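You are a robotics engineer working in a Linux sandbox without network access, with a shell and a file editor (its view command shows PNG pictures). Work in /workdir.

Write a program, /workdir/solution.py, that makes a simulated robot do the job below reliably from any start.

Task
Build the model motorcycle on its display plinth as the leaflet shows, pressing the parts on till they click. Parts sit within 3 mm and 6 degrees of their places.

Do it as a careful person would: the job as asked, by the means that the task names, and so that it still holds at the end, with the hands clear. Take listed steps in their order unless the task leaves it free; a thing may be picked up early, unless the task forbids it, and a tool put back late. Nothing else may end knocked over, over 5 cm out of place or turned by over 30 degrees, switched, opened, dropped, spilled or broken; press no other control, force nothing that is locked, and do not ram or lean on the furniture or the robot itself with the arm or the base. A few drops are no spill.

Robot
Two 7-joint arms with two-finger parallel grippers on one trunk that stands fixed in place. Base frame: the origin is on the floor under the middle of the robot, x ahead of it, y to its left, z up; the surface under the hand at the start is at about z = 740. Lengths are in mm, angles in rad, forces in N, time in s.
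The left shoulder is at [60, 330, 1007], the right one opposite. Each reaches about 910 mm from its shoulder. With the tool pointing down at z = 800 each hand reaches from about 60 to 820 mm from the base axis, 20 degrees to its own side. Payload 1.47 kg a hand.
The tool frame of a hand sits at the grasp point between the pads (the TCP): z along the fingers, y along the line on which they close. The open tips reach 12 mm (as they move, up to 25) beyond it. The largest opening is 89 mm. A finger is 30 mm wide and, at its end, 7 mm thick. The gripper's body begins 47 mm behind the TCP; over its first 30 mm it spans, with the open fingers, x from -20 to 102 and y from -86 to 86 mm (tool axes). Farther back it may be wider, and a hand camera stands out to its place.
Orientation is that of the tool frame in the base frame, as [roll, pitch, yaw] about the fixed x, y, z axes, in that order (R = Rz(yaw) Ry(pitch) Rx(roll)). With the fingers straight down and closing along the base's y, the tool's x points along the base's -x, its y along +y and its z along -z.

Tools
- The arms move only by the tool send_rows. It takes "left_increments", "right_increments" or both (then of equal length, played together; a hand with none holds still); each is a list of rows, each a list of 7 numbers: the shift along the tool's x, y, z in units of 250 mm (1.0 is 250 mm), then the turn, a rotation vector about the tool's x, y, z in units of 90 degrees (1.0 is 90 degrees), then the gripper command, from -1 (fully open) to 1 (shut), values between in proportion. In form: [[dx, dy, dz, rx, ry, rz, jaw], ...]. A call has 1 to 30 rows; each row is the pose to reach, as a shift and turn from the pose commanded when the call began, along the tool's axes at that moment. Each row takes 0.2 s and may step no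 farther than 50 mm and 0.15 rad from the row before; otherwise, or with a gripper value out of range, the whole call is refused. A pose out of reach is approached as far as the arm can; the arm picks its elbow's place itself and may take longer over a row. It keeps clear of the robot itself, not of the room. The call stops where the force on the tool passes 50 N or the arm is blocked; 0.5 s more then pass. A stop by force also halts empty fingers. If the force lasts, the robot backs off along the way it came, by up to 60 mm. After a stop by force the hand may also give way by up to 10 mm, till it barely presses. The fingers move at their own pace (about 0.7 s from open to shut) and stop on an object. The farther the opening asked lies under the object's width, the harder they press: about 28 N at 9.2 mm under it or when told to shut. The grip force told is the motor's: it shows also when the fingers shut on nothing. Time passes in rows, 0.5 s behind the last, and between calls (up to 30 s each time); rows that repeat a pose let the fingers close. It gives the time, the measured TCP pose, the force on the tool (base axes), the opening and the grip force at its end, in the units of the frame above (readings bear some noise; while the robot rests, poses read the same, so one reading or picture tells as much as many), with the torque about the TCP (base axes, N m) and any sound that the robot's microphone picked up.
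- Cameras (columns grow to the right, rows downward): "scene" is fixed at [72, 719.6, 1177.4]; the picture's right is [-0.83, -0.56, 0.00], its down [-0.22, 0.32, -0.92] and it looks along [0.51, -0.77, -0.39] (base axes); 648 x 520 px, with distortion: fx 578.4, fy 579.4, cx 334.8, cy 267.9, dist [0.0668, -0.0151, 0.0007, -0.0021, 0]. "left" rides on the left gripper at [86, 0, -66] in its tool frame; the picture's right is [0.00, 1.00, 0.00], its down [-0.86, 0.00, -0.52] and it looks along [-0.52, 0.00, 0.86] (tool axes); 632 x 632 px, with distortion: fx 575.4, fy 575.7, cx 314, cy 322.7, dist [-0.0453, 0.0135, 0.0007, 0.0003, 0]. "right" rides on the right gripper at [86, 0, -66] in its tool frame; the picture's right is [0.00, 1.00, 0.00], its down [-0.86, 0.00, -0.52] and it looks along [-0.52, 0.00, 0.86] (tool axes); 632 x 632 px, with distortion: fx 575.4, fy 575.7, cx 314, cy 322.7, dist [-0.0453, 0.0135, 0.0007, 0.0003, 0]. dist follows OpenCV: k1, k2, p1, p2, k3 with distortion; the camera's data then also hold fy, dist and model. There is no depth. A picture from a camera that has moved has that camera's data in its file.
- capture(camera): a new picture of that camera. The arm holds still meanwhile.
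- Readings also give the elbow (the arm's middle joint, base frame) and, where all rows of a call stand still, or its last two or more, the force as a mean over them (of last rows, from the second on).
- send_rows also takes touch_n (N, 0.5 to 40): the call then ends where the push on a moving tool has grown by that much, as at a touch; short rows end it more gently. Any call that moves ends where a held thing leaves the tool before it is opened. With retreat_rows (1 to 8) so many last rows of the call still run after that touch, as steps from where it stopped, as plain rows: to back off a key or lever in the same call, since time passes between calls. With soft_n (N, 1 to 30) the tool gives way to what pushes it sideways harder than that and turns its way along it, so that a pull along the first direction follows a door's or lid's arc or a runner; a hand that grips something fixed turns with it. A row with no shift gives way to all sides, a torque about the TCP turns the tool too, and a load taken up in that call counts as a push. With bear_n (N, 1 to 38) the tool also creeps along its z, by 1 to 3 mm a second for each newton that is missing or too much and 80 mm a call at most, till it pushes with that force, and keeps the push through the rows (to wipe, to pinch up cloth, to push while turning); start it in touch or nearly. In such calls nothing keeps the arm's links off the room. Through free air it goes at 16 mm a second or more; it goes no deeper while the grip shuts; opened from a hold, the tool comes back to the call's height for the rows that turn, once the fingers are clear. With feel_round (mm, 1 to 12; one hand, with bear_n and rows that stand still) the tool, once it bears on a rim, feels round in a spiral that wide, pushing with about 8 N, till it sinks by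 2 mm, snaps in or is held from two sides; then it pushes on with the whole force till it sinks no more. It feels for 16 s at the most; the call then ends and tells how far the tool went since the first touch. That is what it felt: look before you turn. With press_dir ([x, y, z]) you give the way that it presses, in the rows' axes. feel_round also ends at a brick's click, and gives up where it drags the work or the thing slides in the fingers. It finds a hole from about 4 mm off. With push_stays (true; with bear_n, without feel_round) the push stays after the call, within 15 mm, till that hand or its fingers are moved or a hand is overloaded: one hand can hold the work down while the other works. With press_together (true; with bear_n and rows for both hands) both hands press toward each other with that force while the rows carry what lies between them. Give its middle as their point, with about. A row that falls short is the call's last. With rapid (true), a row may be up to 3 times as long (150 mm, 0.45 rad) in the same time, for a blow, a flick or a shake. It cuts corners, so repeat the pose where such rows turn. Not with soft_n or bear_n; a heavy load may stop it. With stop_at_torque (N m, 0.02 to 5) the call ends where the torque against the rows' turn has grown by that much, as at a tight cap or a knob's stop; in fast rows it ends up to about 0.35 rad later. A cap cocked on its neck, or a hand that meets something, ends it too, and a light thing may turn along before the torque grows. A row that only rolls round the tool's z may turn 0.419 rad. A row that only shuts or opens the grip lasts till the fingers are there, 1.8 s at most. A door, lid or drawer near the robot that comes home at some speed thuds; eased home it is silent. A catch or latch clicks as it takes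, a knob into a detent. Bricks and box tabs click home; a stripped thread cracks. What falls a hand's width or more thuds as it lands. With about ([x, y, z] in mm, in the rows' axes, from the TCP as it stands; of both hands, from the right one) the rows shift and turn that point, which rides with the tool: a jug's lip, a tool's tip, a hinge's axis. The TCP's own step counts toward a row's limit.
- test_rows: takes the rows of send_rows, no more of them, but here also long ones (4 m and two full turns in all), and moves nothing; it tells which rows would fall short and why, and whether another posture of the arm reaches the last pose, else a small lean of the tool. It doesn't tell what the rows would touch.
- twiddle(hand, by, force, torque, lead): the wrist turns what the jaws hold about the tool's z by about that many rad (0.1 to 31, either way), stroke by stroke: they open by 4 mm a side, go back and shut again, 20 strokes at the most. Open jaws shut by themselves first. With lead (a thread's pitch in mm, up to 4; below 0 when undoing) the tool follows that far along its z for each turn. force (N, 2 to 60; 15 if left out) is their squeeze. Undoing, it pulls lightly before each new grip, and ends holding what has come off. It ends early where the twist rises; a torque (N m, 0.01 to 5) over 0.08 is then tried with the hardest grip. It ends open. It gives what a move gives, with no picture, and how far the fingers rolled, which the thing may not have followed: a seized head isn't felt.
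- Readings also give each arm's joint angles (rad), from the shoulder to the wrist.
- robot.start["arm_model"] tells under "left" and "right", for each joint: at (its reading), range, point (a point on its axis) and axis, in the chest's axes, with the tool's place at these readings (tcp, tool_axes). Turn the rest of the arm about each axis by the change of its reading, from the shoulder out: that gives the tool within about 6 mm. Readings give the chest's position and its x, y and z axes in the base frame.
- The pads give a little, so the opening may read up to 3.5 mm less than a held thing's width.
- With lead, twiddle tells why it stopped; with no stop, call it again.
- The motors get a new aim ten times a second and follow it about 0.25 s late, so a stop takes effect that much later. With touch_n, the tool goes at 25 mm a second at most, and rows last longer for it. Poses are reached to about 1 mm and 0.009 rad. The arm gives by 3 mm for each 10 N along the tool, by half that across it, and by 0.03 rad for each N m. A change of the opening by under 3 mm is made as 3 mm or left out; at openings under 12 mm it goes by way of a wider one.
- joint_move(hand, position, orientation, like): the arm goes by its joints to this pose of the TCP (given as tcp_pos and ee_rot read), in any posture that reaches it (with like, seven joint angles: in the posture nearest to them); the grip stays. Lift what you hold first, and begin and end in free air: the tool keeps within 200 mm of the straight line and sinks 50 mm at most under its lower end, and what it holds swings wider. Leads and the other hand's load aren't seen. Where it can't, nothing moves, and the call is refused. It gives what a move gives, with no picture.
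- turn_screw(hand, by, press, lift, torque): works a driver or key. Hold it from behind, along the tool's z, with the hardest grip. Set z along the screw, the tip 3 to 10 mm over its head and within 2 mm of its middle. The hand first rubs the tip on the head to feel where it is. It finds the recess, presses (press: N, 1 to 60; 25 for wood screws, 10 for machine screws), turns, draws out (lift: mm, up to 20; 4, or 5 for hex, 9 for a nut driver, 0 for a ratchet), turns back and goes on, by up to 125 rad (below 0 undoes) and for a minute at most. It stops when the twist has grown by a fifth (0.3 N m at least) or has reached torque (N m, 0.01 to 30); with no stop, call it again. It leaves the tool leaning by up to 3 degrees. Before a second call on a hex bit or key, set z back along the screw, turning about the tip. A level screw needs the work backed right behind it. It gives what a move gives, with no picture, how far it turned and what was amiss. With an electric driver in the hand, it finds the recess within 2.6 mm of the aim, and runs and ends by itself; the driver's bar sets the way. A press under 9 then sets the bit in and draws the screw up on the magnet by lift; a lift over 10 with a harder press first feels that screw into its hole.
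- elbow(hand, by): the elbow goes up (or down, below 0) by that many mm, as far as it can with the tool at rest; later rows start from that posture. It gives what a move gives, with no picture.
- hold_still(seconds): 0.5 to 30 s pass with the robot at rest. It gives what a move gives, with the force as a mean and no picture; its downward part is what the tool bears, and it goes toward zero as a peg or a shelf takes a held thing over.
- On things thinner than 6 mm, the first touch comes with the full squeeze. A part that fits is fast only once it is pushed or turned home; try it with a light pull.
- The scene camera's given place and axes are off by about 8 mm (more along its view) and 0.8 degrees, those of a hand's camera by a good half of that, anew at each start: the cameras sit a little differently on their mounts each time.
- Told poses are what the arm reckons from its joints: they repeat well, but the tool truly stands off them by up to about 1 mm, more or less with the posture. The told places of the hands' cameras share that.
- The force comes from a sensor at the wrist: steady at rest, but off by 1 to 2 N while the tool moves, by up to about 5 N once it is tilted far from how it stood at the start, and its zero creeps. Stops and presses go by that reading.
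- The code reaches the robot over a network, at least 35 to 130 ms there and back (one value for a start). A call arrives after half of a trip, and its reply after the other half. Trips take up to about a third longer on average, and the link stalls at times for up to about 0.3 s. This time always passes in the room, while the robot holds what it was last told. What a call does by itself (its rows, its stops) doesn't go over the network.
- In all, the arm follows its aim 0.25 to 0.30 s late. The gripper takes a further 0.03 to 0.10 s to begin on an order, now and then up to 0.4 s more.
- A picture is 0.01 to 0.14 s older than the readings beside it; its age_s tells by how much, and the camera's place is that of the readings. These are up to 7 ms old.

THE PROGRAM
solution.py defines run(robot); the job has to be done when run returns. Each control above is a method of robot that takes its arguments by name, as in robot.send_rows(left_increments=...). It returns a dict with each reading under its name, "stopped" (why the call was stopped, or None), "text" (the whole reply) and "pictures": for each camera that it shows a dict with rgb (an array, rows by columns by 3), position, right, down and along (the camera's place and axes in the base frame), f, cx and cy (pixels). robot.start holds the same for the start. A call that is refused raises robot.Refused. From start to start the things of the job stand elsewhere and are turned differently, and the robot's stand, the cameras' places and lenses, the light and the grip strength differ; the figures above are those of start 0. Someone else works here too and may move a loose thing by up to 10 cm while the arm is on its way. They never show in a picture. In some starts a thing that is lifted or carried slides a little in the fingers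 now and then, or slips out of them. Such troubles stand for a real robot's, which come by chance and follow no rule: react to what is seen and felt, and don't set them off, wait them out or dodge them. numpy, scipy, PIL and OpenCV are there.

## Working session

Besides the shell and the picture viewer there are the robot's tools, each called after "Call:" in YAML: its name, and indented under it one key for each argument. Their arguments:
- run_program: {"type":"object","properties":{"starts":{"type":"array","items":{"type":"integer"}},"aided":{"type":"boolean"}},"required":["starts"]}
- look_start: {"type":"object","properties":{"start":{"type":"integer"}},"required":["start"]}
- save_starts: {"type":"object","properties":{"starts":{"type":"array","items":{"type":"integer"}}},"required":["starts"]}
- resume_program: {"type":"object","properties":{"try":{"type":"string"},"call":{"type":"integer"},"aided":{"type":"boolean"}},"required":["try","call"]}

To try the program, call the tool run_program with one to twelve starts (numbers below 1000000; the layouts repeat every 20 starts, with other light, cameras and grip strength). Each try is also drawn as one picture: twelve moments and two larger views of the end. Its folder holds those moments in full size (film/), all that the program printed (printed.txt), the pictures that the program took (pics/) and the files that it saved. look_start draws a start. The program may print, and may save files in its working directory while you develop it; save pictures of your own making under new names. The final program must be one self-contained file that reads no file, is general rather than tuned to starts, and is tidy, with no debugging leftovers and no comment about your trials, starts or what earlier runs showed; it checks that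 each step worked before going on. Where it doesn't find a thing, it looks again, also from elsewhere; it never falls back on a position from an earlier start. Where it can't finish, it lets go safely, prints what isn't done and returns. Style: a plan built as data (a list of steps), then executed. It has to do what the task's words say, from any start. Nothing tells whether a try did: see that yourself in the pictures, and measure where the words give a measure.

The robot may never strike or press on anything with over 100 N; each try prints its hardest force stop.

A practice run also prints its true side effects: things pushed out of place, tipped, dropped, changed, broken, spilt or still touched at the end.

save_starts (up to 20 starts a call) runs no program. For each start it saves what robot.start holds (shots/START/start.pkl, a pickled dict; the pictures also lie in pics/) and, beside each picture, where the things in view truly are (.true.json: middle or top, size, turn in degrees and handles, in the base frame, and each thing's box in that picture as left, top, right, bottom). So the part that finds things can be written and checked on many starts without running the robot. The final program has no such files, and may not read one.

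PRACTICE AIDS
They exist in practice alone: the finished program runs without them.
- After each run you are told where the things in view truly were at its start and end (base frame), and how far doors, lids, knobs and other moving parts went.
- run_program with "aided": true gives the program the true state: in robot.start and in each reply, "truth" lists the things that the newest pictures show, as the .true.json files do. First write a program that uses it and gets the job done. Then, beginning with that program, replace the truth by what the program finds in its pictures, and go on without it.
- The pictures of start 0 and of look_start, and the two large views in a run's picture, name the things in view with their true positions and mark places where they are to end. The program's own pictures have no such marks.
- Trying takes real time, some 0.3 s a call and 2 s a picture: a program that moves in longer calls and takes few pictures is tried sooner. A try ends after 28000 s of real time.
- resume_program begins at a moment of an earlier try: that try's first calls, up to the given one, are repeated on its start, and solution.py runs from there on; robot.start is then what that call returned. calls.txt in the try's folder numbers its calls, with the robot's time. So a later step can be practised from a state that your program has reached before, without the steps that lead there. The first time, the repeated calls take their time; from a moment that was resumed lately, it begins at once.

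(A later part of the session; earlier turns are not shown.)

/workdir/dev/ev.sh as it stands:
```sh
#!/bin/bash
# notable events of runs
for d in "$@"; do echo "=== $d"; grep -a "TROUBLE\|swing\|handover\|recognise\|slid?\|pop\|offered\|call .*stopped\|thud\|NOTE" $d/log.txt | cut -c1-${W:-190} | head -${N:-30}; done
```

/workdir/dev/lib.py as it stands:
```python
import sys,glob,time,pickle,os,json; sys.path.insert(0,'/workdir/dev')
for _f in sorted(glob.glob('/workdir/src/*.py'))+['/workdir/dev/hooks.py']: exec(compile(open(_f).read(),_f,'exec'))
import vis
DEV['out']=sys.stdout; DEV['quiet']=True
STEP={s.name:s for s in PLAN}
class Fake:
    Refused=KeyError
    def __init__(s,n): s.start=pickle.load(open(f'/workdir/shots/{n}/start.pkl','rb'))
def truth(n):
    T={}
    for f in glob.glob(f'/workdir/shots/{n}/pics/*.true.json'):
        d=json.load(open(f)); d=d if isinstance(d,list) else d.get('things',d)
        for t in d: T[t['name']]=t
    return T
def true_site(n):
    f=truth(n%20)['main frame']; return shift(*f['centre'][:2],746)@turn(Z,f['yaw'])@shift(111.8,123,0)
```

```bash
cd /workdir; N=70 W=170 dev/ev.sh runs/019_start0 runs/019_start2
```

```text
=== runs/019_start0
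45 49s recognise rear cylinder 140 False 120 0 [ 184.81 -110.18   19.51] [0. 0. 1.]
45 49s recognise rear cylinder 140 True 272 0 [ 184.81 -110.18   19.51] [0. 0. 1.]
54 65s recognise rear cylinder 140 False 120 0.59 [ 183.37 -174.03   16.07] [-0.14 -0.03 -0.99]
63 74s recognise rear cylinder 14 False 120 0 [ 183.37 -174.03   16.07] [-0.14 -0.03 -0.99]
63 74s recognise rear cylinder 14 True 272 0.47 [ 186.99 -171.6    15.62] [ 0.22 -0.02 -0.97]
105 91s recognise rear cylinder 140 False 120 0 [ 186.99 -171.6    15.62] [ 0.22 -0.02 -0.97]
148 114s recognise rear cylinder 140 False 120 0.6 [ 459.06 -202.94    6.86] [-0.76  0.65 -0.05]
161 123s recognise rear cylinder 14 False 120 0.59 [ 467.87 -208.56    5.87] [-0.78  0.63 -0.04]
161 123s recognise rear cylinder 14 True 272 0.62 [ 467.5  -208.22    6.69] [0.55 0.83 0.09]
213 180s swing left [ 107.92 -119.05   91.23  179.99   -0.24   -0.01] False
223 194s slid? 0.67 0.67 [-0.06  0.34 -0.17  0.09  0.11  0.13]
226 197s slid? 0.71 0.71 [-0.01  0.01  0.01 -0.05  0.    0.04]
228 200s slid? 0.7 0.71 [ 0.05  0.04  0.02 -0.08  0.15 -0.04]
253 238s handover right cost 9.23 26.81 [ -35.28 -213.    149.92  107.61   77.76   68.21] [  -2.34 -215.82  150.73 -139.03   -5.94   78.28]
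259 248s offered [-0.56 -0.07 -1.19  0.15  0.41  0.  ] 0.8
261 250s offered [-0.14 -0.04 -0.82  0.05 -0.34  0.33] 0.77
270 262s handover left cost 3.41 43.89 [  -9.35 -216.53  142.95   -1.67 -109.2   -27.59] [ -30.15 -214.17  158.08  -90.53  125.15   -5.38]
278 291s offered [ 1.29  0.83  2.23  1.23 -1.63  0.05] 0.8
280 293s offered [ 0.45 -0.    0.09  0.16 -0.99 -0.13] 0.83
290 304s handover right cost 4.62 27.6 [ -30.56 -213.96  150.36  -60.08  100.36    0.2 ] [  -8.68 -215.08  150.71 -116.51  -32.15   37.85]
296 315s offered [-1.01 -0.69 -0.44 -1.68  1.82  0.03] 0.91
298 317s offered [ 0.13 -0.05  0.03 -0.11 -0.19 -0.25] 0.92
312 329s swing left [ -12.39    0.18  138.53    0.23 -127.34    0.19] False
324 329s swing left [ -12.39    0.18  138.53    0.23 -127.34    0.19] False
334 338s swing left [ -12.39    0.18  138.53    0.23 -127.34    0.19] True
342 344s TROUBLE the left hand does not get to where it is needed
343 344s handover left cost 29.33 24.0 [   0.72 -224.8   154.82  -83.84  -95.3    22.37] [ -40.85 -207.18  145.75   34.6   122.96   26.94]
349 363s offered [-0.45  2.13 -1.79  1.51  0.24  0.1 ] 0.76
351 364s offered [-0.1   1.16 -0.88  0.7  -0.2  -0.07] 0.77
360 377s handover right cost 0.0 27.6 [ -50.25 -211.96  153.05   90.63   59.39   76.69] [  10.95 -217.08  147.33    9.28  -97.23  -21.47]
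363 385s    call send_rows {} {'stopped': 'stopped in row 11 (right hand): the held thing left the tool; the commanded pose is now the measured one'}
364 386s    call send_rows {} {'heard': 'thud'}
364 386s TROUBLE the rear cylinder slipped out of the fingers
375 398s recognise rear cylinder 140 False 120 0.4 [-168.59 -213.26   11.77] [-0.77  0.63 -0.09]
375 398s recognise rear cylinder 140 True 272 0 [-168.59 -213.26   11.77] [-0.77  0.63 -0.09]
390 420s recognise rear cylinder 140 False 120 0.3 [-133.87 -313.43    5.09] [-0.79  0.6   0.11]
401 434s recognise rear cylinder 140 False 120 0.43 [-342.52  -92.93   10.18] [-0.77  0.64 -0.02]
413 443s recognise rear cylinder 14 False 120 0.38 [-345.16  -89.75   11.69] [-0.01  0.16 -0.99]
413 443s recognise rear cylinder 14 True 272 0.4 [-341.98  -82.35   25.96] [-0.03 -0.85  0.52]
443 455s recognise rear cylinder 140 False 120 0 [-341.98  -82.35   25.96] [-0.03 -0.85  0.52]
460 469s recognise rear cylinder 140 False 120 0.46 [279.2  -87.18  11.7 ] [-0.78  0.62 -0.02]
473 482s recognise rear cylinder 14 False 120 0.32 [269.68 -72.85  10.93] [-0.78  0.62  0.13]
473 482s recognise rear cylinder 14 True 272 0.32 [269.38 -72.85  10.84] [-0.75  0.64  0.13]
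488 501s recognise rear cylinder 140 False 120 0 [269.38 -72.85  10.84] [-0.75  0.64  0.13]
523 515s swing right [ 408.63 -343.13  260.34  122.02  132.33    0.  ] False
537 524s recognise rear cylinder 140 False 120 0 [269.38 -72.85  10.84] [-0.75  0.64  0.13]
552 534s recognise rear cylinder 140 False 120 0.38 [ 339.01 -324.21   15.8 ] [-0.69  0.61  0.38]
565 546s recognise rear cylinder 140 False 120 0.55 [-375.4   -50.82   13.36] [-0.19  0.01 -0.98]
574 554s recognise rear cylinder 14 False 120 0.45 [-363.02  -53.09   13.13] [-0.08 -0.02  1.  ]
574 554s recognise rear cylinder 14 True 272 0.48 [-362.21  -52.27   15.1 ] [ 0.08 -0.11  0.99]
621 573s recognise rear cylinder 140 True 272 0.51 [  8.3  -43.6   72.95] [-0.73  0.65  0.19]
651 584s recognise rear cylinder 14 False 120 0 [  8.3  -43.6   72.95] [-0.73  0.65  0.19]
651 584s recognise rear cylinder 14 True 272 0.58 [  1.96 -33.86  45.17] [-0.78  0.63  0.  ]
651 584s TROUBLE there is no way to take the rear cylinder
651 584s TROUBLE there is no way to take the rear cylinder
651 584s TROUBLE there is no way to take the rear cylinder
651 584s TROUBLE there is no way to take the rear cylinder
651 584s TROUBLE there is no way to take the rear cylinder
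651 584s TROUBLE there is no way to take the rear cylinder
651 584s TROUBLE there is no way to take the rear cylinder
651 584s TROUBLE there is no way to take the rear cylinder
=== runs/019_start2
46 46s recognise fork 140 False 570 0.8 [345.05 -32.3   21.6 ] [-0.11  0.99 -0.06]
55 58s recognise fork 14 False 570 0.76 [345.16 -32.38  21.42] [-0.11  0.99 -0.06]
265 285s swing left [-74.23   0.13 178.12 179.86   0.26  -0.25] False
310 338s slid? 0.59 0.6 [ 0.01 -0.28  0.23 -0.03  0.3   0.03]
313 341s slid? 0.62 0.62 [ 0.1  -0.1  -0.1  -0.    0.09  0.11]
315 344s slid? 0.65 0.65 [ 0.11  0.03 -0.08 -0.08 -0.08 -0.08]
335 368s    call send_rows {} {'stopped': 'stopped in row 1 (right hand): the held thing left the tool; the commanded pose is now the measured one'}
335 368s TROUBLE the narrow wheel slipped out of the fingers
344 375s recognise narrow wheel 140 False 117 0.9 [319.63  60.29  53.25] [ 0.03 -0.    1.  ]
359 386s recognise narrow wheel 14 False 117 0.91 [319.58  60.32  53.28] [ 0.33 -0.    0.94]
389 421s handover right cost 200.0 46 [-163.4  -152.56  154.17  -91.05   97.    -21.37] [-100.8  -151.14  147.44 -149.28  -15.45   63.33]
397 437s offered [ 2.63 -2.87  1.86 -0.68 -3.47 -1.83] 0.81
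399 438s offered [-0.13  0.01  0.08  0.06  0.06 -0.1 ] 0.79
413 451s swing left [ 73.3    0.56 208.43 173.57  -0.11  46.89] False
425 451s swing left [ 73.3    0.56 208.43 173.57  -0.11  46.89] False
430 460s slid? 0.81 0.82 [-0.9   0.01  0.62 -0.13 -2.22  0.01]
510 569s slid? 0.7 0.71 [ 0.11 -0.12 -0.19  0.06 -0.08 -0.24]
544 613s TROUBLE the right pannier is not where it seemed to be
553 620s recognise right pannier 140 False 270 0.93 [-361.85 -144.44   14.31] [-0.01  0.01 -1.  ]
562 629s recognise right pannier 14 False 270 0.88 [-361.88 -144.46   14.37] [-0. -0. -1.]
571 640s handover left cost 20.0 56.8 [-115.82 -149.17  236.13    4.91  -89.94    0.67] [-148.9  -152.95  241.07   69.27   71.16   73.4 ]
579 656s offered [-0.13 -0.05  0.61 -1.32  0.29 -0.45] 0.77
581 658s offered [-0.07 -0.01  0.1  -0.26  0.14 -0.22] 0.8
593 676s slid? 0.64 0.74 [ -0.34  -1.4   11.42   0.66 -27.1    0.22]
597 681s slid? 0.47 0.73 [-14.83   1.04   8.45  -0.81  75.28  -0.12]
597 681s TROUBLE the right pannier has slid too far in the fingers
599 684s handover right cost 5.13 38.0 [-147.88 -151.64  156.04  136.95   54.33   89.54] [-117.17 -150.24  161.72 -102.23  -74.19   56.19]
605 693s offered [-0.09  1.22  0.14 -0.22 -0.23  0.4 ] 0.41
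607 694s offered [-0.82  1.67  0.72  0.29  1.32  0.17] 0.43
607 694s TROUBLE the right pannier is not offered as it should be
608 694s slid? 0.43 0.78 [-1.39  0.59  2.75 -0.08  0.08  1.33]
608 694s handover right cost 5.13 38.0 [-148.17 -151.62  156.08  137.45   53.96   89.35] [-117.42 -150.2   161.73 -101.94  -74.21   56.07]
616 705s offered [ 0.48  0.83  0.07  0.02 -0.34 -0.37] 0.42
618 706s offered [-0.4   2.52  0.09  0.29  1.15  0.41] 0.43
618 706s TROUBLE the right pannier is not offered as it should be
619 706s slid? 0.47 0.78 [-1.92 -0.39  2.46 -0.49 -0.01  0.65]
619 706s handover right cost 5.13 38.0 [-147.98 -151.58  155.98  137.62   53.59   89.54] [-117.32 -150.24  161.64 -101.74  -74.34   56.04]
627 717s offered [-0.07  1.13  0.04  0.28 -0.67 -0.55] 0.4
629 718s offered [-0.09  2.3  -0.09 -0.39  0.96  0.49] 0.43
629 718s TROUBLE the right pannier is not offered as it should be
630 718s slid? 0.42 0.79 [-2.37 -0.06  2.62 -0.41 -0.08  0.03]
630 718s handover right cost 5.13 38.0 [-147.93 -151.6   156.6   137.36   53.89   89.45] [-117.19 -150.2   162.22 -101.97  -74.09   56.23]
638 729s offered [ 0.24  0.46 -0.01 -0.23 -0.31 -0.34] 0.45
640 730s offered [0.17 2.71 0.41 0.12 0.99 0.38] 0.41
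640 730s TROUBLE the right pannier is not offered as it should be
641 730s slid? 0.43 0.79 [-1.84 -0.66  2.68 -0.32  0.07  0.63]
641 730s handover right cost 5.13 38.0 [-147.99 -151.7   156.26  137.44   53.9    89.41] [-117.26 -150.28  161.91 -101.91  -74.19   56.14]
649 741s offered [0.07 0.33 0.06 0.17 0.01 0.32] 0.41
651 742s offered [0.08 2.31 0.51 0.45 1.02 0.62] 0.42
651 742s TROUBLE the right pannier is not offered as it should be
652 742s handover right cost 5.13 38.0 [-147.52 -151.14  157.9   137.71   52.62   90.18] [-117.93 -150.48  163.71 -101.74  -73.89   56.71]
660 752s offered [ 0.63 -0.48  0.18 -0.28 -0.73 -0.43] 0.43
662 754s offered [-0.74  2.35  0.23  0.7   1.01  0.17] 0.47
662 754s TROUBLE the right pannier is not offered as it should be
663 754s handover right cost 5.13 38.0 [-147.33 -151.07  157.14  138.48   51.28   90.75] [-118.09 -150.75  162.91 -100.83  -74.54   56.41]
671 764s offered [ 0.52 -0.15 -0.01  0.01 -0.6  -0.73] 0.44
673 765s offered [-0.51  1.86  0.21  0.31  0.59  0.54] 0.48
673 765s TROUBLE the right pannier is not offered as it should be
674 765s handover right cost 5.13 38.0 [-147.21 -151.    157.02  139.15   50.09   91.26] [-118.23 -150.95  162.79 -100.08  -75.05   56.19]
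682 776s offered [ 0.67 -0.7   0.39  0.19 -0.54  0.08] 0.44
684 777s offered [ 0.24  2.34  0.13  0.39  0.19 -0.23] 0.47
684 777s TROUBLE the right pannier is not offered as it should be
```

```bash
cd /workdir && N=90 W=150 dev/ev.sh runs/019_start3  runs/019_start7 runs/019_start19 | grep -v "slid? 0.[67]. 0.[67]" ; N=40 W=150 dev/ev.sh  runs/019_start8| grep -v "slid? 0.[67]. 0.[67]"
```

```text
=== runs/019_start3
253 286s TROUBLE the fender has not clicked
266 297s recognise fender 140 False 400 0 [-134.48   -0.31  105.97] [0. 0. 1.]
266 297s recognise fender 140 True 5590 0.83 [-134.19   -1.29  107.31] [ 0. -0.  1.]
275 334s recognise fender 14 False 400 0 [-134.19   -1.29  107.31] [ 0. -0.  1.]
275 334s recognise fender 14 True 5590 0.85 [-134.26   -1.3   107.21] [ 0. -0.  1.]
292 382s    call send_rows {} {'stopped': 'stopped in row 3 (right hand): the force on the tool passed its limit at 50 N (the readings are from after 
292 382s TROUBLE the fender has not clicked
306 394s recognise fender 140 False 400 0 [-134.48   -0.31  105.97] [0. 0. 1.]
306 394s recognise fender 140 True 5590 0.82 [-134.08   -0.75  107.55] [ 0. -0.  1.]
315 431s recognise fender 14 False 400 0 [-134.08   -0.75  107.55] [ 0. -0.  1.]
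315 431s recognise fender 14 True 5590 0.84 [-134.14   -0.77  107.34] [ 0. -0.  1.]
321 468s    call send_rows {'touch_n': 4} {'stopped': 'touch', 'stops so far': '1, the hardest at 50 N'}
331 478s TROUBLE the fender has not clicked
344 489s recognise fender 140 False 400 0 [-134.48   -0.31  105.97] [0. 0. 1.]
344 489s recognise fender 140 True 5590 0.82 [-133.84   -0.82  107.37] [0.01 0.   1.  ]
353 526s recognise fender 14 False 400 0 [-133.84   -0.82  107.37] [0.01 0.   1.  ]
353 526s recognise fender 14 True 5590 0.85 [-133.91   -0.81  107.26] [ 0. -0.  1.]
368 573s    call send_rows {'touch_n': 4} {'stopped': 'touch', 'stops so far': '1, the hardest at 50 N'}
387 593s    call send_rows {'touch_n': 4} {'stopped': 'touch', 'stops so far': '1, the hardest at 50 N'}
403 610s slid? 0.55 0.57 [ 0.54  0.02  0.02 -0.34  0.05 -0.05]
406 614s slid? 0.6 0.6 [ 0.29 -0.07 -0.15  0.   -0.21  0.14]
410 620s    call send_rows {'touch_n': 4} {'stopped': 'touch', 'stops so far': '1, the hardest at 50 N'}
435 648s    call send_rows {'touch_n': 4} {'stopped': 'touch', 'stops so far': '1, the hardest at 50 N'}
455 672s    call send_rows {'touch_n': 4} {'stopped': 'touch', 'stops so far': '1, the hardest at 50 N'}
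464 684s    call send_rows {'touch_n': 4} {'stopped': 'touch', 'stops so far': '1, the hardest at 50 N'}
470 692s    call send_rows {'touch_n': 4} {'stopped': 'touch', 'stops so far': '1, the hardest at 50 N'}
494 724s    call send_rows {'touch_n': 4} {'stopped': 'touch', 'stops so far': '1, the hardest at 50 N'}
503 736s    call send_rows {'touch_n': 4} {'stopped': 'touch', 'stops so far': '1, the hardest at 50 N'}
509 744s    call send_rows {'touch_n': 4} {'stopped': 'touch', 'stops so far': '1, the hardest at 50 N'}
534 777s    call send_rows {'touch_n': 4} {'stopped': 'touch', 'stops so far': '1, the hardest at 50 N'}
543 789s    call send_rows {'touch_n': 4} {'stopped': 'touch', 'stops so far': '1, the hardest at 50 N'}
549 797s    call send_rows {'touch_n': 4} {'stopped': 'touch', 'stops so far': '1, the hardest at 50 N'}
573 827s slid? 0.65 0.8 [-7.6   0.06 12.13 -0.44 82.17 -0.61]
573 827s TROUBLE the right pannier has slid too far in the fingers
575 830s slid? 0.42 0.75 [  9.16   0.18   4.62   0.89 -43.9    0.62]
575 830s handover left cost 5.13 38.0 [-158.53 -162.82  149.15  101.98  -78.    -71.7 ] [-187.63 -166.7   151.21    8.87  114.34   21.24]
582 843s offered [ 0.41 -0.07  0.12 -0.19 -0.34  0.12] 0.49
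584 845s offered [-3.22 -3.92  0.67  1.33  0.45  1.51] 0.53
588 851s TROUBLE the fingers missed the right pannier
590 852s slid? 0.32 0.74 [ 4.07  2.87 -1.86  0.53 -3.82  1.12]
590 852s handover left cost 5.13 38.0 [-158.34 -162.95  148.83  103.36  -78.64  -71.62] [-187.18 -166.71  151.      9.38  115.75   21.95]
598 863s offered [ 1.48  4.68 -0.63 -3.2   0.06 -0.48] 0.72
600 865s offered [ 0.99  1.64  0.5  -2.68 -0.06 -0.09] 0.67
609 879s slid? 0.21 0.86 [ 3.61  0.53 -0.32 31.23  1.08 -0.18]
609 879s handover right cost 20.0 56.8 [-183.91 -168.84  151.49    8.47  118.55   21.78] [-162.36 -161.25  146.61  104.53  -81.74  -70.4 ]
615 887s offered [ 1.16 -0.83 -1.95 -0.39 -0.07 -0.4 ] 0.71
617 888s offered [-0.02  0.23  0.27  0.37  0.14 -0.16] 0.69
630 909s TROUBLE the right pannier has slid too far in the fingers
632 911s slid? 0.43 0.75 [  3.47   0.3    0.52   1.47 -19.9    1.15]
632 911s handover left cost 5.13 38.0 [-158.45 -162.87  149.37  104.44  -82.18  -69.34] [-187.64 -166.66  150.74    7.52  118.74   21.67]
638 922s offered [ 0.42  3.76  0.87 -2.36 -0.39  0.21] 0.66
640 923s offered [ 0.89  2.26  0.52 -2.87 -0.26  0.27] 0.68
649 935s slid? 0.21 0.87 [ 2.36  0.74  1.36 25.97  1.08 -0.06]
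649 935s handover right cost 20.0 56.8 [-184.44 -168.1   151.12    7.68  121.28   22.15] [-162.35 -161.1   147.03  106.43  -84.14  -68.97]
655 942s offered [ 0.64 -0.99 -2.27 -0.44 -0.03 -0.63] 0.71
657 944s offered [ 0.07  0.07 -0.09  0.56 -0.03 -0.14] 0.73
670 962s TROUBLE the right pannier has slid too far in the fingers
672 964s slid? 0.41 0.73 [  9.32   0.18   1.93  -0.41 -34.86  -3.15]
672 964s handover left cost 5.13 38.0 [-159.52 -162.05  148.79   79.45 -102.61  -54.23] [-186.49 -167.4   152.04  -45.07  112.06   -8.01]
679 976s offered [-0.32  1.44  1.29 -0.41  0.17 -0.01] 0.3
681 978s offered [ 0.08 -0.76 -0.24  0.09  0.38  0.06] 0.25
681 978s TROUBLE the right pannier is not offered as it should be
682 978s handover left cost 5.13 38.0 [-158.19 -161.54  148.7   102.58  -79.84  -70.88] [-186.43 -165.67  150.39    8.86  115.83   21.64]
690 989s offered [ 0.74  4.68  0.91 -3.23 -0.24 -0.36] 0.68
692 991s offered [ 1.31  0.96 -0.52 -3.32 -0.2  -0.43] 0.68
701 1003s slid? 0.22 0.87 [ 4.35  0.48  0.26 30.43  2.13 -0.43]
701 1003s handover right cost 20.0 56.8 [-183.92 -168.95  151.3     6.99  118.99   21.05] [-162.44 -160.25  146.78  104.09  -82.71  -69.8 ]
707 1010s offered [ 0.52 -0.84 -1.93 -0.31  0.03 -0.26] 0.7
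709 1012s offered [ 0.11  0.08  0.05  0.44 -0.09 -0.2 ] 0.7
722 1030s TROUBLE the right pannier has slid too far in the fingers
724 1034s slid? 0.41 0.77 [  5.02  -0.18   0.84  -0.3  -28.47  -1.26]
724 1034s handover left cost 5.13 38.0 [-159.09 -163.01  149.18  107.92  -85.25  -67.54] [-186.54 -166.75  151.93    8.19  122.84   23.02]
730 1044s offered [-0.02  3.24  2.08 -1.52 -0.3   0.08] 0.68
732 1045s offered [ 0.51  1.59  0.51 -3.21 -0.11 -0.08] 0.75
741 1059s slid? 0.29 0.89 [ 0.92  0.2   2.71 17.57  0.39  0.3 ]
741 1059s handover right cost 20.0 56.8 [-184.39 -166.86  150.74    7.88  125.4    23.53] [-162.92 -162.12  147.09  109.66  -87.29  -66.84]
747 1066s offered [ 0.56 -1.22 -2.9  -0.4   0.19 -0.62] 0.74
749 1068s offered [ 0.13  0.06  0.16  0.44 -0.25  0.09] 0.74
=== runs/019_start7
45 47s recognise fork 140 False 570 0.79 [379.93   9.42  28.6 ] [ 0.87 -0.1   0.48]
54 59s recognise fork 14 False 570 0.79 [380.02   9.37  28.74] [ 0.87 -0.1   0.48]
378 417s handover right cost 180.0 46 [ -47.46 -120.71  161.34   14.39  132.73   21.52] [  26.25 -117.89  138.96    5.4  -134.    -25.72]
385 429s offered [-0.64  0.04  0.14 -0.02  0.08 -0.15] 0.89
387 431s offered [-0.9   0.11  0.4   0.04 -0.01  0.05] 0.84
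=== runs/019_start19
64 43s recognise saddle 140 False 150 0.95 [-395.41 -151.26    6.52] [ 0.   -0.01  1.  ]
76 52s recognise saddle 14 False 150 0.95 [-395.42 -151.3     6.39] [0. 0. 1.]
323 330s slid? 0.6 0.61 [ 0.09  0.35  0.24 -0.01  0.26 -0.09]
444 483s slid? 0.7 0.72 [ 0.27  0.09 -0.37 -0.03 -0.1  -0.03]
490 539s TROUBLE the right pannier has slid too far in the fingers
492 542s slid? 0.41 0.76 [ 15.57   0.02   2.34   0.12 -63.63   2.3 ]
492 542s handover left cost 5.13 38.0 [-123.42 -143.85  148.38  116.13  -91.6   -60.88] [-139.05 -148.21  152.37    3.93  133.47   25.71]
499 557s offered [ 0.92  1.53 -0.12 -1.8  -0.01 -0.94] 0.89
501 558s offered [ 0.15 -0.36  0.    0.05 -0.09 -0.96] 0.94
510 570s handover right cost 20.0 56.8 [-139.38 -147.2   151.08    2.87  134.25   25.72] [-124.35 -143.09  146.3   116.9   -92.25  -60.68]
516 578s offered [-0.62 -1.84 -0.62 -0.26  0.12  1.15] 0.83
518 579s offered [-0.17 -0.12 -0.48  0.72  0.35 -0.05] 0.75
574 655s TROUBLE the fingers missed the pillion pad
578 659s TROUBLE the pillion pad is not where it seemed to be
587 667s recognise pillion pad 140 False 180 0.95 [-373.51 -186.28    6.15] [0. 0. 1.]
596 676s recognise pillion pad 14 False 180 0.96 [-373.5  -186.24    6.18] [-0.   -0.02  1.  ]
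=== runs/019_start8
46 50s recognise backbone 140 False 744 0.76 [398.91 -64.21   7.12] [-0.    1.    0.01]
55 61s recognise backbone 14 False 744 0.79 [398.97 -64.28   6.97] [-0.  1.  0.]
113 128s slid? 0.7 0.71 [ 0.07 -0.08 -0.01  0.12  0.09  0.06]
130 144s swing left [ 184.94 -110.09  100.81  180.     -0.01    0.  ] False
213 240s handover right cost 20.0 14 [  16.12 -199.44  142.02  -82.96  105.54  -24.65] [  58.97 -122.21  158.13  110.03 -104.56  -63.85]
221 255s offered [ 0.47  0.98 -0.22  0.11 -1.03 -1.61] 0.21
223 257s offered [-0.7  -2.05  0.37 -2.85  1.07 -1.18] 0.25
223 257s TROUBLE the backbone is not offered as it should be
224 257s slid? 0.38 0.56 [-2.01  0.39  5.18 -0.65  3.87 -3.14]
224 257s handover right cost 20.0 14 [  16.63 -196.5   141.53  -85.26  105.52  -23.5 ] [  58.62 -121.27  156.88  107.66 -108.2   -61.72]
232 267s offered [-0.23 -0.23  0.21  0.92  0.04 -1.09] 0.22
234 268s offered [-0.23  0.74  1.49  1.45  0.98  0.09] 0.26
234 268s TROUBLE the backbone is not offered as it should be
235 268s slid? 0.34 0.56 [-14.49   3.15  26.67  -1.23  17.99  -2.17]
235 268s handover right cost 20.0 14 [  15.45 -187.85  144.75 -101.2    93.17  -31.28] [  59.64 -129.69  153.89  105.24 -109.98  -60.9 ]
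243 279s offered [ 0.1  -1.75  0.65 -0.17 -0.62 -1.13] 0.21
245 280s offered [ 0.36  0.35  0.73  1.09 -0.44 -0.19] 0.2
245 280s TROUBLE the backbone is not offered as it should be
246 280s slid? 0.56 0.57 [ 0.03 -0.39 -0.11 -0.09  0.06 -0.95]
246 280s handover right cost 20.0 14 [  14.63 -187.96  144.54  -99.73   93.97  -31.25] [  60.69 -129.39  154.69  104.71 -109.62  -61.2 ]
254 291s offered [-0.55 -0.63  0.42  0.28  0.17 -0.84] 0.2
256 292s offered [-0.79 -0.15  0.96  0.13 -0.01  0.27] 0.19
256 292s TROUBLE the backbone is not offered as it should be
257 292s slid? 0.51 0.57 [ 0.37 -0.87 -0.16  0.46  0.34 -0.28]
257 292s handover right cost 20.0 14 [  14.13 -187.89  144.3   -99.3    93.96  -31.58] [  61.44 -129.86  154.32  103.94 -109.63  -61.24]
265 303s offered [-0.49  0.51  0.89  1.21  0.77 -2.06] 0.21
267 305s offered [ 1.8   1.45  0.74  0.08 -1.33 -0.18] 0.2
267 305s TROUBLE the backbone is not offered as it should be
268 305s slid? 0.39 0.51 [ 0.58 -1.87  1.88 -1.78  2.68 -0.35]
268 305s handover right cost 20.0 14 [  15.1  -189.01  145.01  -99.75   93.9   -31.34] [  60.51 -128.52  154.21  104.09 -109.91  -61.06]
276 315s offered [-0.46 -0.26  0.01  0.4   0.45 -1.58] 0.17
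278 316s offered [ 1.06  0.41  0.86  0.15 -1.53  0.27] 0.2
278 316s TROUBLE the backbone is not offered as it should be
279 316s slid? 0.53 0.54 [ 0.07 -0.1  -0.07 -0.25 -0.2  -0.83]
279 316s handover right cost 20.0 14 [  14.47 -189.21  144.67  -98.2    94.96  -30.92] [  60.38 -128.33  154.26  104.01 -109.6   -61.25]
287 327s offered [-1.71 -0.64  0.6   0.81  1.29 -0.8 ] 0.2
```

```bash
cd /workdir && grep -a -A14 "##### right pannier 0" runs/019_start19/log.txt | cut -c1-170; echo; grep -a -A12 "##### right pannier 0" runs/019_start3/log.txt | cut -c1-170; echo;  grep -a -A16 "##### right pannier 1" runs/019_start2/log.txt | cut -c1-170; ls runs/019_start19 | grep -i pannier | head -8;  ls runs/019_start3 | grep -i pannier | head -8; ls runs/019_start2 | grep -i pannier | head -14
```

```text
475 522s ##### right pannier 0
480 528s laid left cost 20.0 [-0.03 -0.02 -0.02  0.04  0.01 -0.14] 0.76
483 533s grasped 56.0 56.8 27.5 [ 0.52  0.31 -0.5  -0.08  0.08 -0.01]
485 534s inhand [-0.34  0.25 -0.4  -0.05  0.97 -0.01] 0.8 plinth [-0.44  0.56  0.22] 0.0
488 537s inhand [-0.03  0.   -0.05 -0.05  0.21  0.02] 0.77 plinth [-0.43  0.4   0.17] 0.76
488 537s at [ 0.1  -0.65 75.06  0.41 -0.11  0.12]
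490 539s slid? 0.68 0.75 [-8.96  0.54 12.98 -0.13 63.77 -2.31]
490 539s inhand [-22.41   0.81  21.35  -0.13  63.77  -2.31] 0.67 plinth [-0.43  0.48  0.2 ] 0.66
490 539s at [-0.73  5.15 17.11 63.93  0.1   2.31]
490 539s TROUBLE the right pannier has slid too far in the fingers
491 542s ##### right pannier 1
492 542s slid? 0.41 0.76 [ 15.57   0.02   2.34   0.12 -63.63   2.3 ]
492 542s inhand [ 29.     0.35  10.67   0.12 -63.63   2.3 ] 0.76 plinth [-0.43  0.48  0.2 ] 0.79
492 542s handover left cost 5.13 38.0 [-123.42 -143.85  148.38  116.13  -91.6   -60.88] [-139.05 -148.21  152.37    3.93  133.47   25.71]
499 557s offered [ 0.92  1.53 -0.12 -1.8  -0.01 -0.94] 0.89

558 809s ##### right pannier 0
560 813s    call send_rows {} {'stops so far': '1, the hardest at 50 N'}
562 816s    call send_rows {} {'stops so far': '1, the hardest at 50 N'}
563 816s laid left cost 20.0 [-0.01 -0.1  -0.02  0.03  0.01 -0.16] 0.75
564 817s    call send_rows {} {'stops so far': '1, the hardest at 50 N'}
565 819s    call send_rows {'touch_n': 6} {'stops so far': '1, the hardest at 50 N'}
566 821s    call send_rows {} {'stops so far': '1, the hardest at 50 N'}
566 821s grasped 55.9 56.8 27.8 [-0.04 -0.27 -0.8   0.33 -0.01 -0.39]
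567 822s    call send_rows {} {'stops so far': '1, the hardest at 50 N'}
568 822s inhand [-0.06 -0.32 -0.17  0.12  0.9  -0.1 ] 0.76 plinth [-0.17  0.31  0.19] 0.0
570 825s    call send_rows {} {'stops so far': '1, the hardest at 50 N'}
571 825s inhand [-0.14 -0.    0.01  0.08  0.33  0.  ] 0.75 plinth [-0.03  0.72  0.42] 0.63
571 825s at [-1.36 -0.24 74.69 -0.05 -0.35 -0.38]

562 629s ##### right pannier 1
565 635s laid left cost 8.18 [-0.48 -0.07 -0.44 -0.37 -0.35  0.02] 0.78
568 639s grasped 19.1 19.0 27.4 [ 0.47  0.4  -1.09 -0.03  0.09 -0.04]
570 640s inhand [ 0.42  0.36  0.17 -0.2   0.    0.52] 0.77 plinth [-0.79  0.61  0.11] 0.0
571 640s inhand [ 0.04 -0.01  0.03 -0.11 -0.    0.03] 0.78 plinth [-0.79  0.61  0.11] 0.0
571 640s handover left cost 20.0 56.8 [-115.82 -149.17  236.13    4.91  -89.94    0.67] [-148.9  -152.95  241.07   69.27   71.16   73.4 ]
579 656s offered [-0.13 -0.05  0.61 -1.32  0.29 -0.45] 0.77
581 658s offered [-0.07 -0.01  0.1  -0.26  0.14 -0.22] 0.8
584 662s grasped 56.1 56.8 28.3 [-0.68 -0.01 -0.15  0.02 -0.1  -0.19]
593 676s slid? 0.64 0.74 [ -0.34  -1.4   11.42   0.66 -27.1    0.22]
593 676s inhand [  6.5   -1.22  13.07   0.66 -27.1    0.22] 0.75 plinth [-0.76  0.59  0.2 ] 0.73
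593 676s at [ -2.41  -9.28  62.74 -27.     0.4   -0.32]
597 681s slid? 0.47 0.73 [-14.83   1.04   8.45  -0.81  75.28  -0.12]
597 681s inhand [-29.33   0.9   19.64  -0.81  75.28  -0.12] 0.71 plinth [-0.74  0.56  0.18] 0.91
597 681s at [ 1.2  11.34 33.75 75.2  -0.46  0.49]
597 681s TROUBLE the right pannier has slid too far in the fingers
598 684s ##### right pannier 2
s089_v_right_pannier_laid.pkl
s090_v_right_pannier.pkl
s091_v_right_pannier.pkl
s092_v_right_pannier.pkl
s093_v_right_pannier.pkl
s094_v_right_pannier_offered.pkl
s095_v_right_pannier_offered.pkl
s096_v_right_pannier.pkl
s094_v_right_pannier_laid.pkl
s095_v_right_pannier.pkl
s096_v_right_pannier.pkl
s097_v_right_pannier.pkl
s098_v_right_pannier.pkl
s099_v_right_pannier_offered.pkl
s100_v_right_pannier_offered.pkl
s101_v_right_pannier.pkl
s096_v_right_pannier_laid.pkl
s097_locate_right_pannier.pkl
s098_close_right_pannier.pkl
s099_v_found_right_pannier.pkl
s100_v_right_pannier_laid.pkl
s101_v_right_pannier.pkl
s102_v_right_pannier.pkl
s103_v_right_pannier_offered.pkl
s104_v_right_pannier_offered.pkl
s105_v_right_pannier.pkl
s106_v_right_pannier.pkl
s107_v_right_pannier.pkl
s108_v_right_pannier_offered.pkl
s109_v_right_pannier_offered.pkl
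```

```bash
cd /workdir/dev && Z=1.2 B="(100,100,532,532)" C=3 python v.py 019_start19 91 92 93 019_start2 105 106 108
```

```text
(no output)
```

View /tmp/a.png

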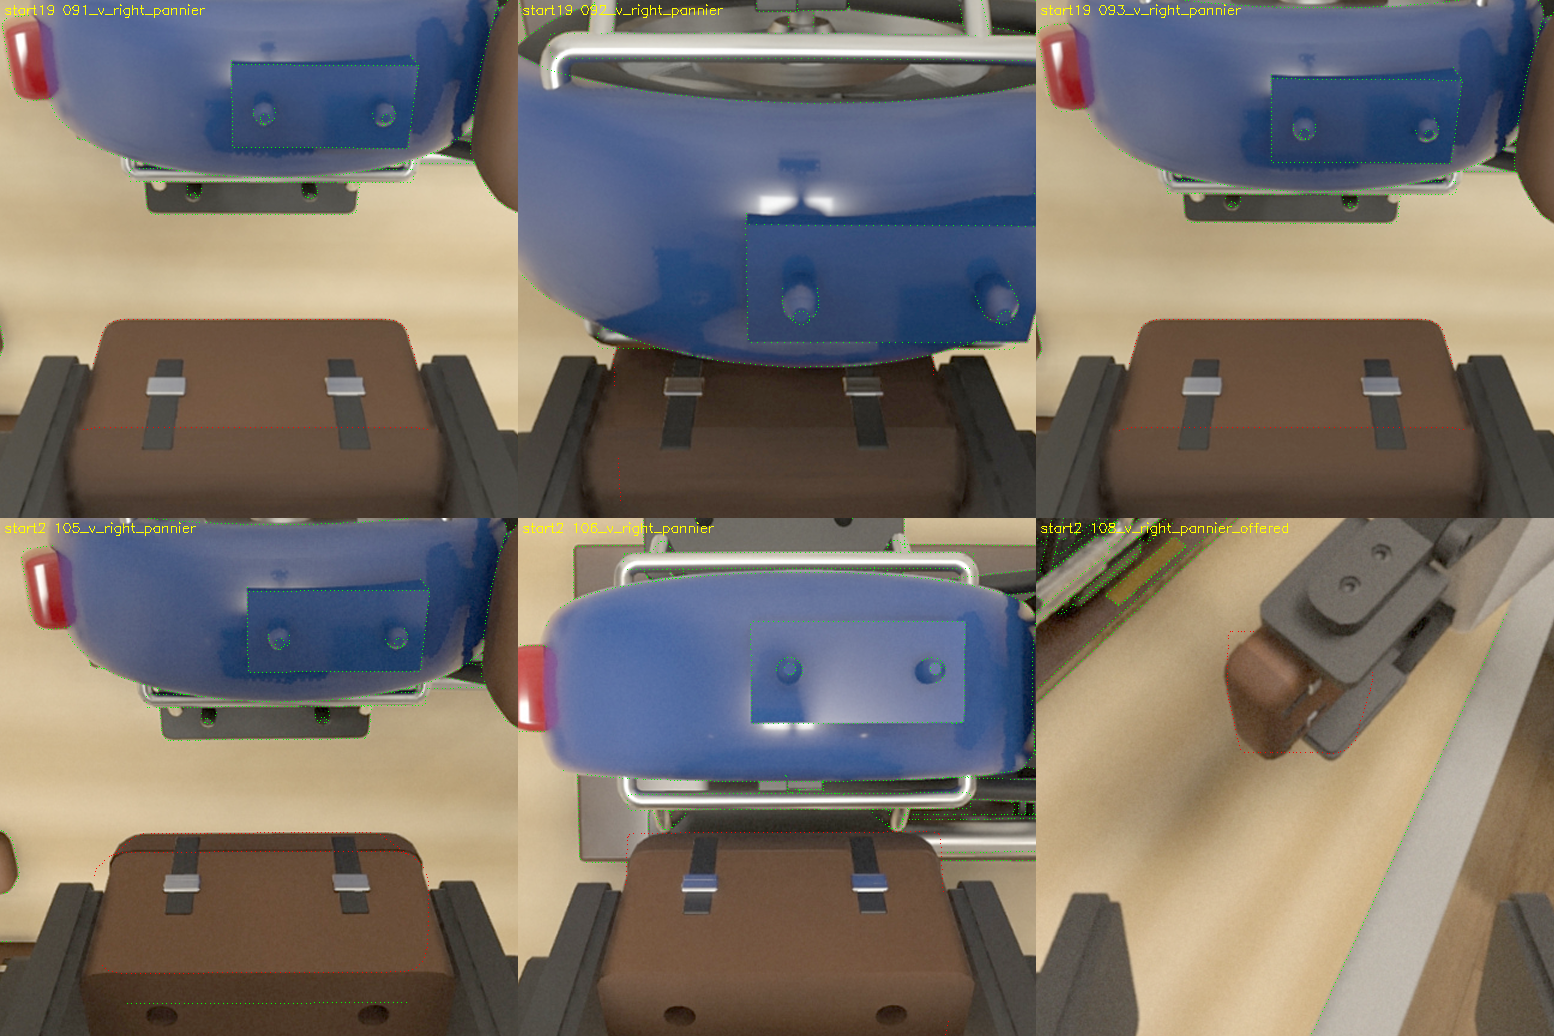

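```bash
cd /workdir/dev && ls ../runs/019_start8 | grep -i backbone | head -12; grep -a -A10 "##### backbone 0" ../runs/019_start8/log.txt | cut -c1-170; set -- $(ls ../runs/019_start8 | grep -i "v_backbone" | head -6 | cut -c2-4); Z=0.8 C=3 python v.py 019_start8 $@
```

```text
s002_locate_backbone.pkl
s003_close_backbone.pkl
s004_v_found_backbone.pkl
s041_v_backbone_laid.pkl
s042_v_backbone.pkl
s043_v_backbone.pkl
s044_v_backbone_offered.pkl
s045_v_backbone_offered.pkl
s046_v_backbone.pkl
s047_v_backbone_offered.pkl
s048_v_backbone_offered.pkl
s049_v_backbone.pkl
202 227s ##### backbone 0
207 235s laid right cost 77.35 [-0.16  0.02  0.02  0.48 -0.03 -0.29] 0.86
210 239s grasped 16.0 16.7 28.3 [-0.16 -0.36 -0.23  0.27  0.18 -0.23]
212 240s inhand [-0.27 -0.09  0.09 -0.37  0.04 -0.27] 0.78 plinth [0.11 0.68 0.07] 0.0
213 240s inhand [-0.04 -0.01  0.06 -0.14  0.03 -0.03] 0.78 plinth [0.11 0.68 0.07] 0.0
213 240s handover right cost 20.0 14 [  16.12 -199.44  142.02  -82.96  105.54  -24.65] [  58.97 -122.21  158.13  110.03 -104.56  -63.85]
221 255s offered [ 0.47  0.98 -0.22  0.11 -1.03 -1.61] 0.21
223 257s offered [-0.7  -2.05  0.37 -2.85  1.07 -1.18] 0.25
223 257s TROUBLE the backbone is not offered as it should be
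223 257s ##### backbone 1
224 257s slid? 0.38 0.56 [-2.01  0.39  5.18 -0.65  3.87 -3.14]
```

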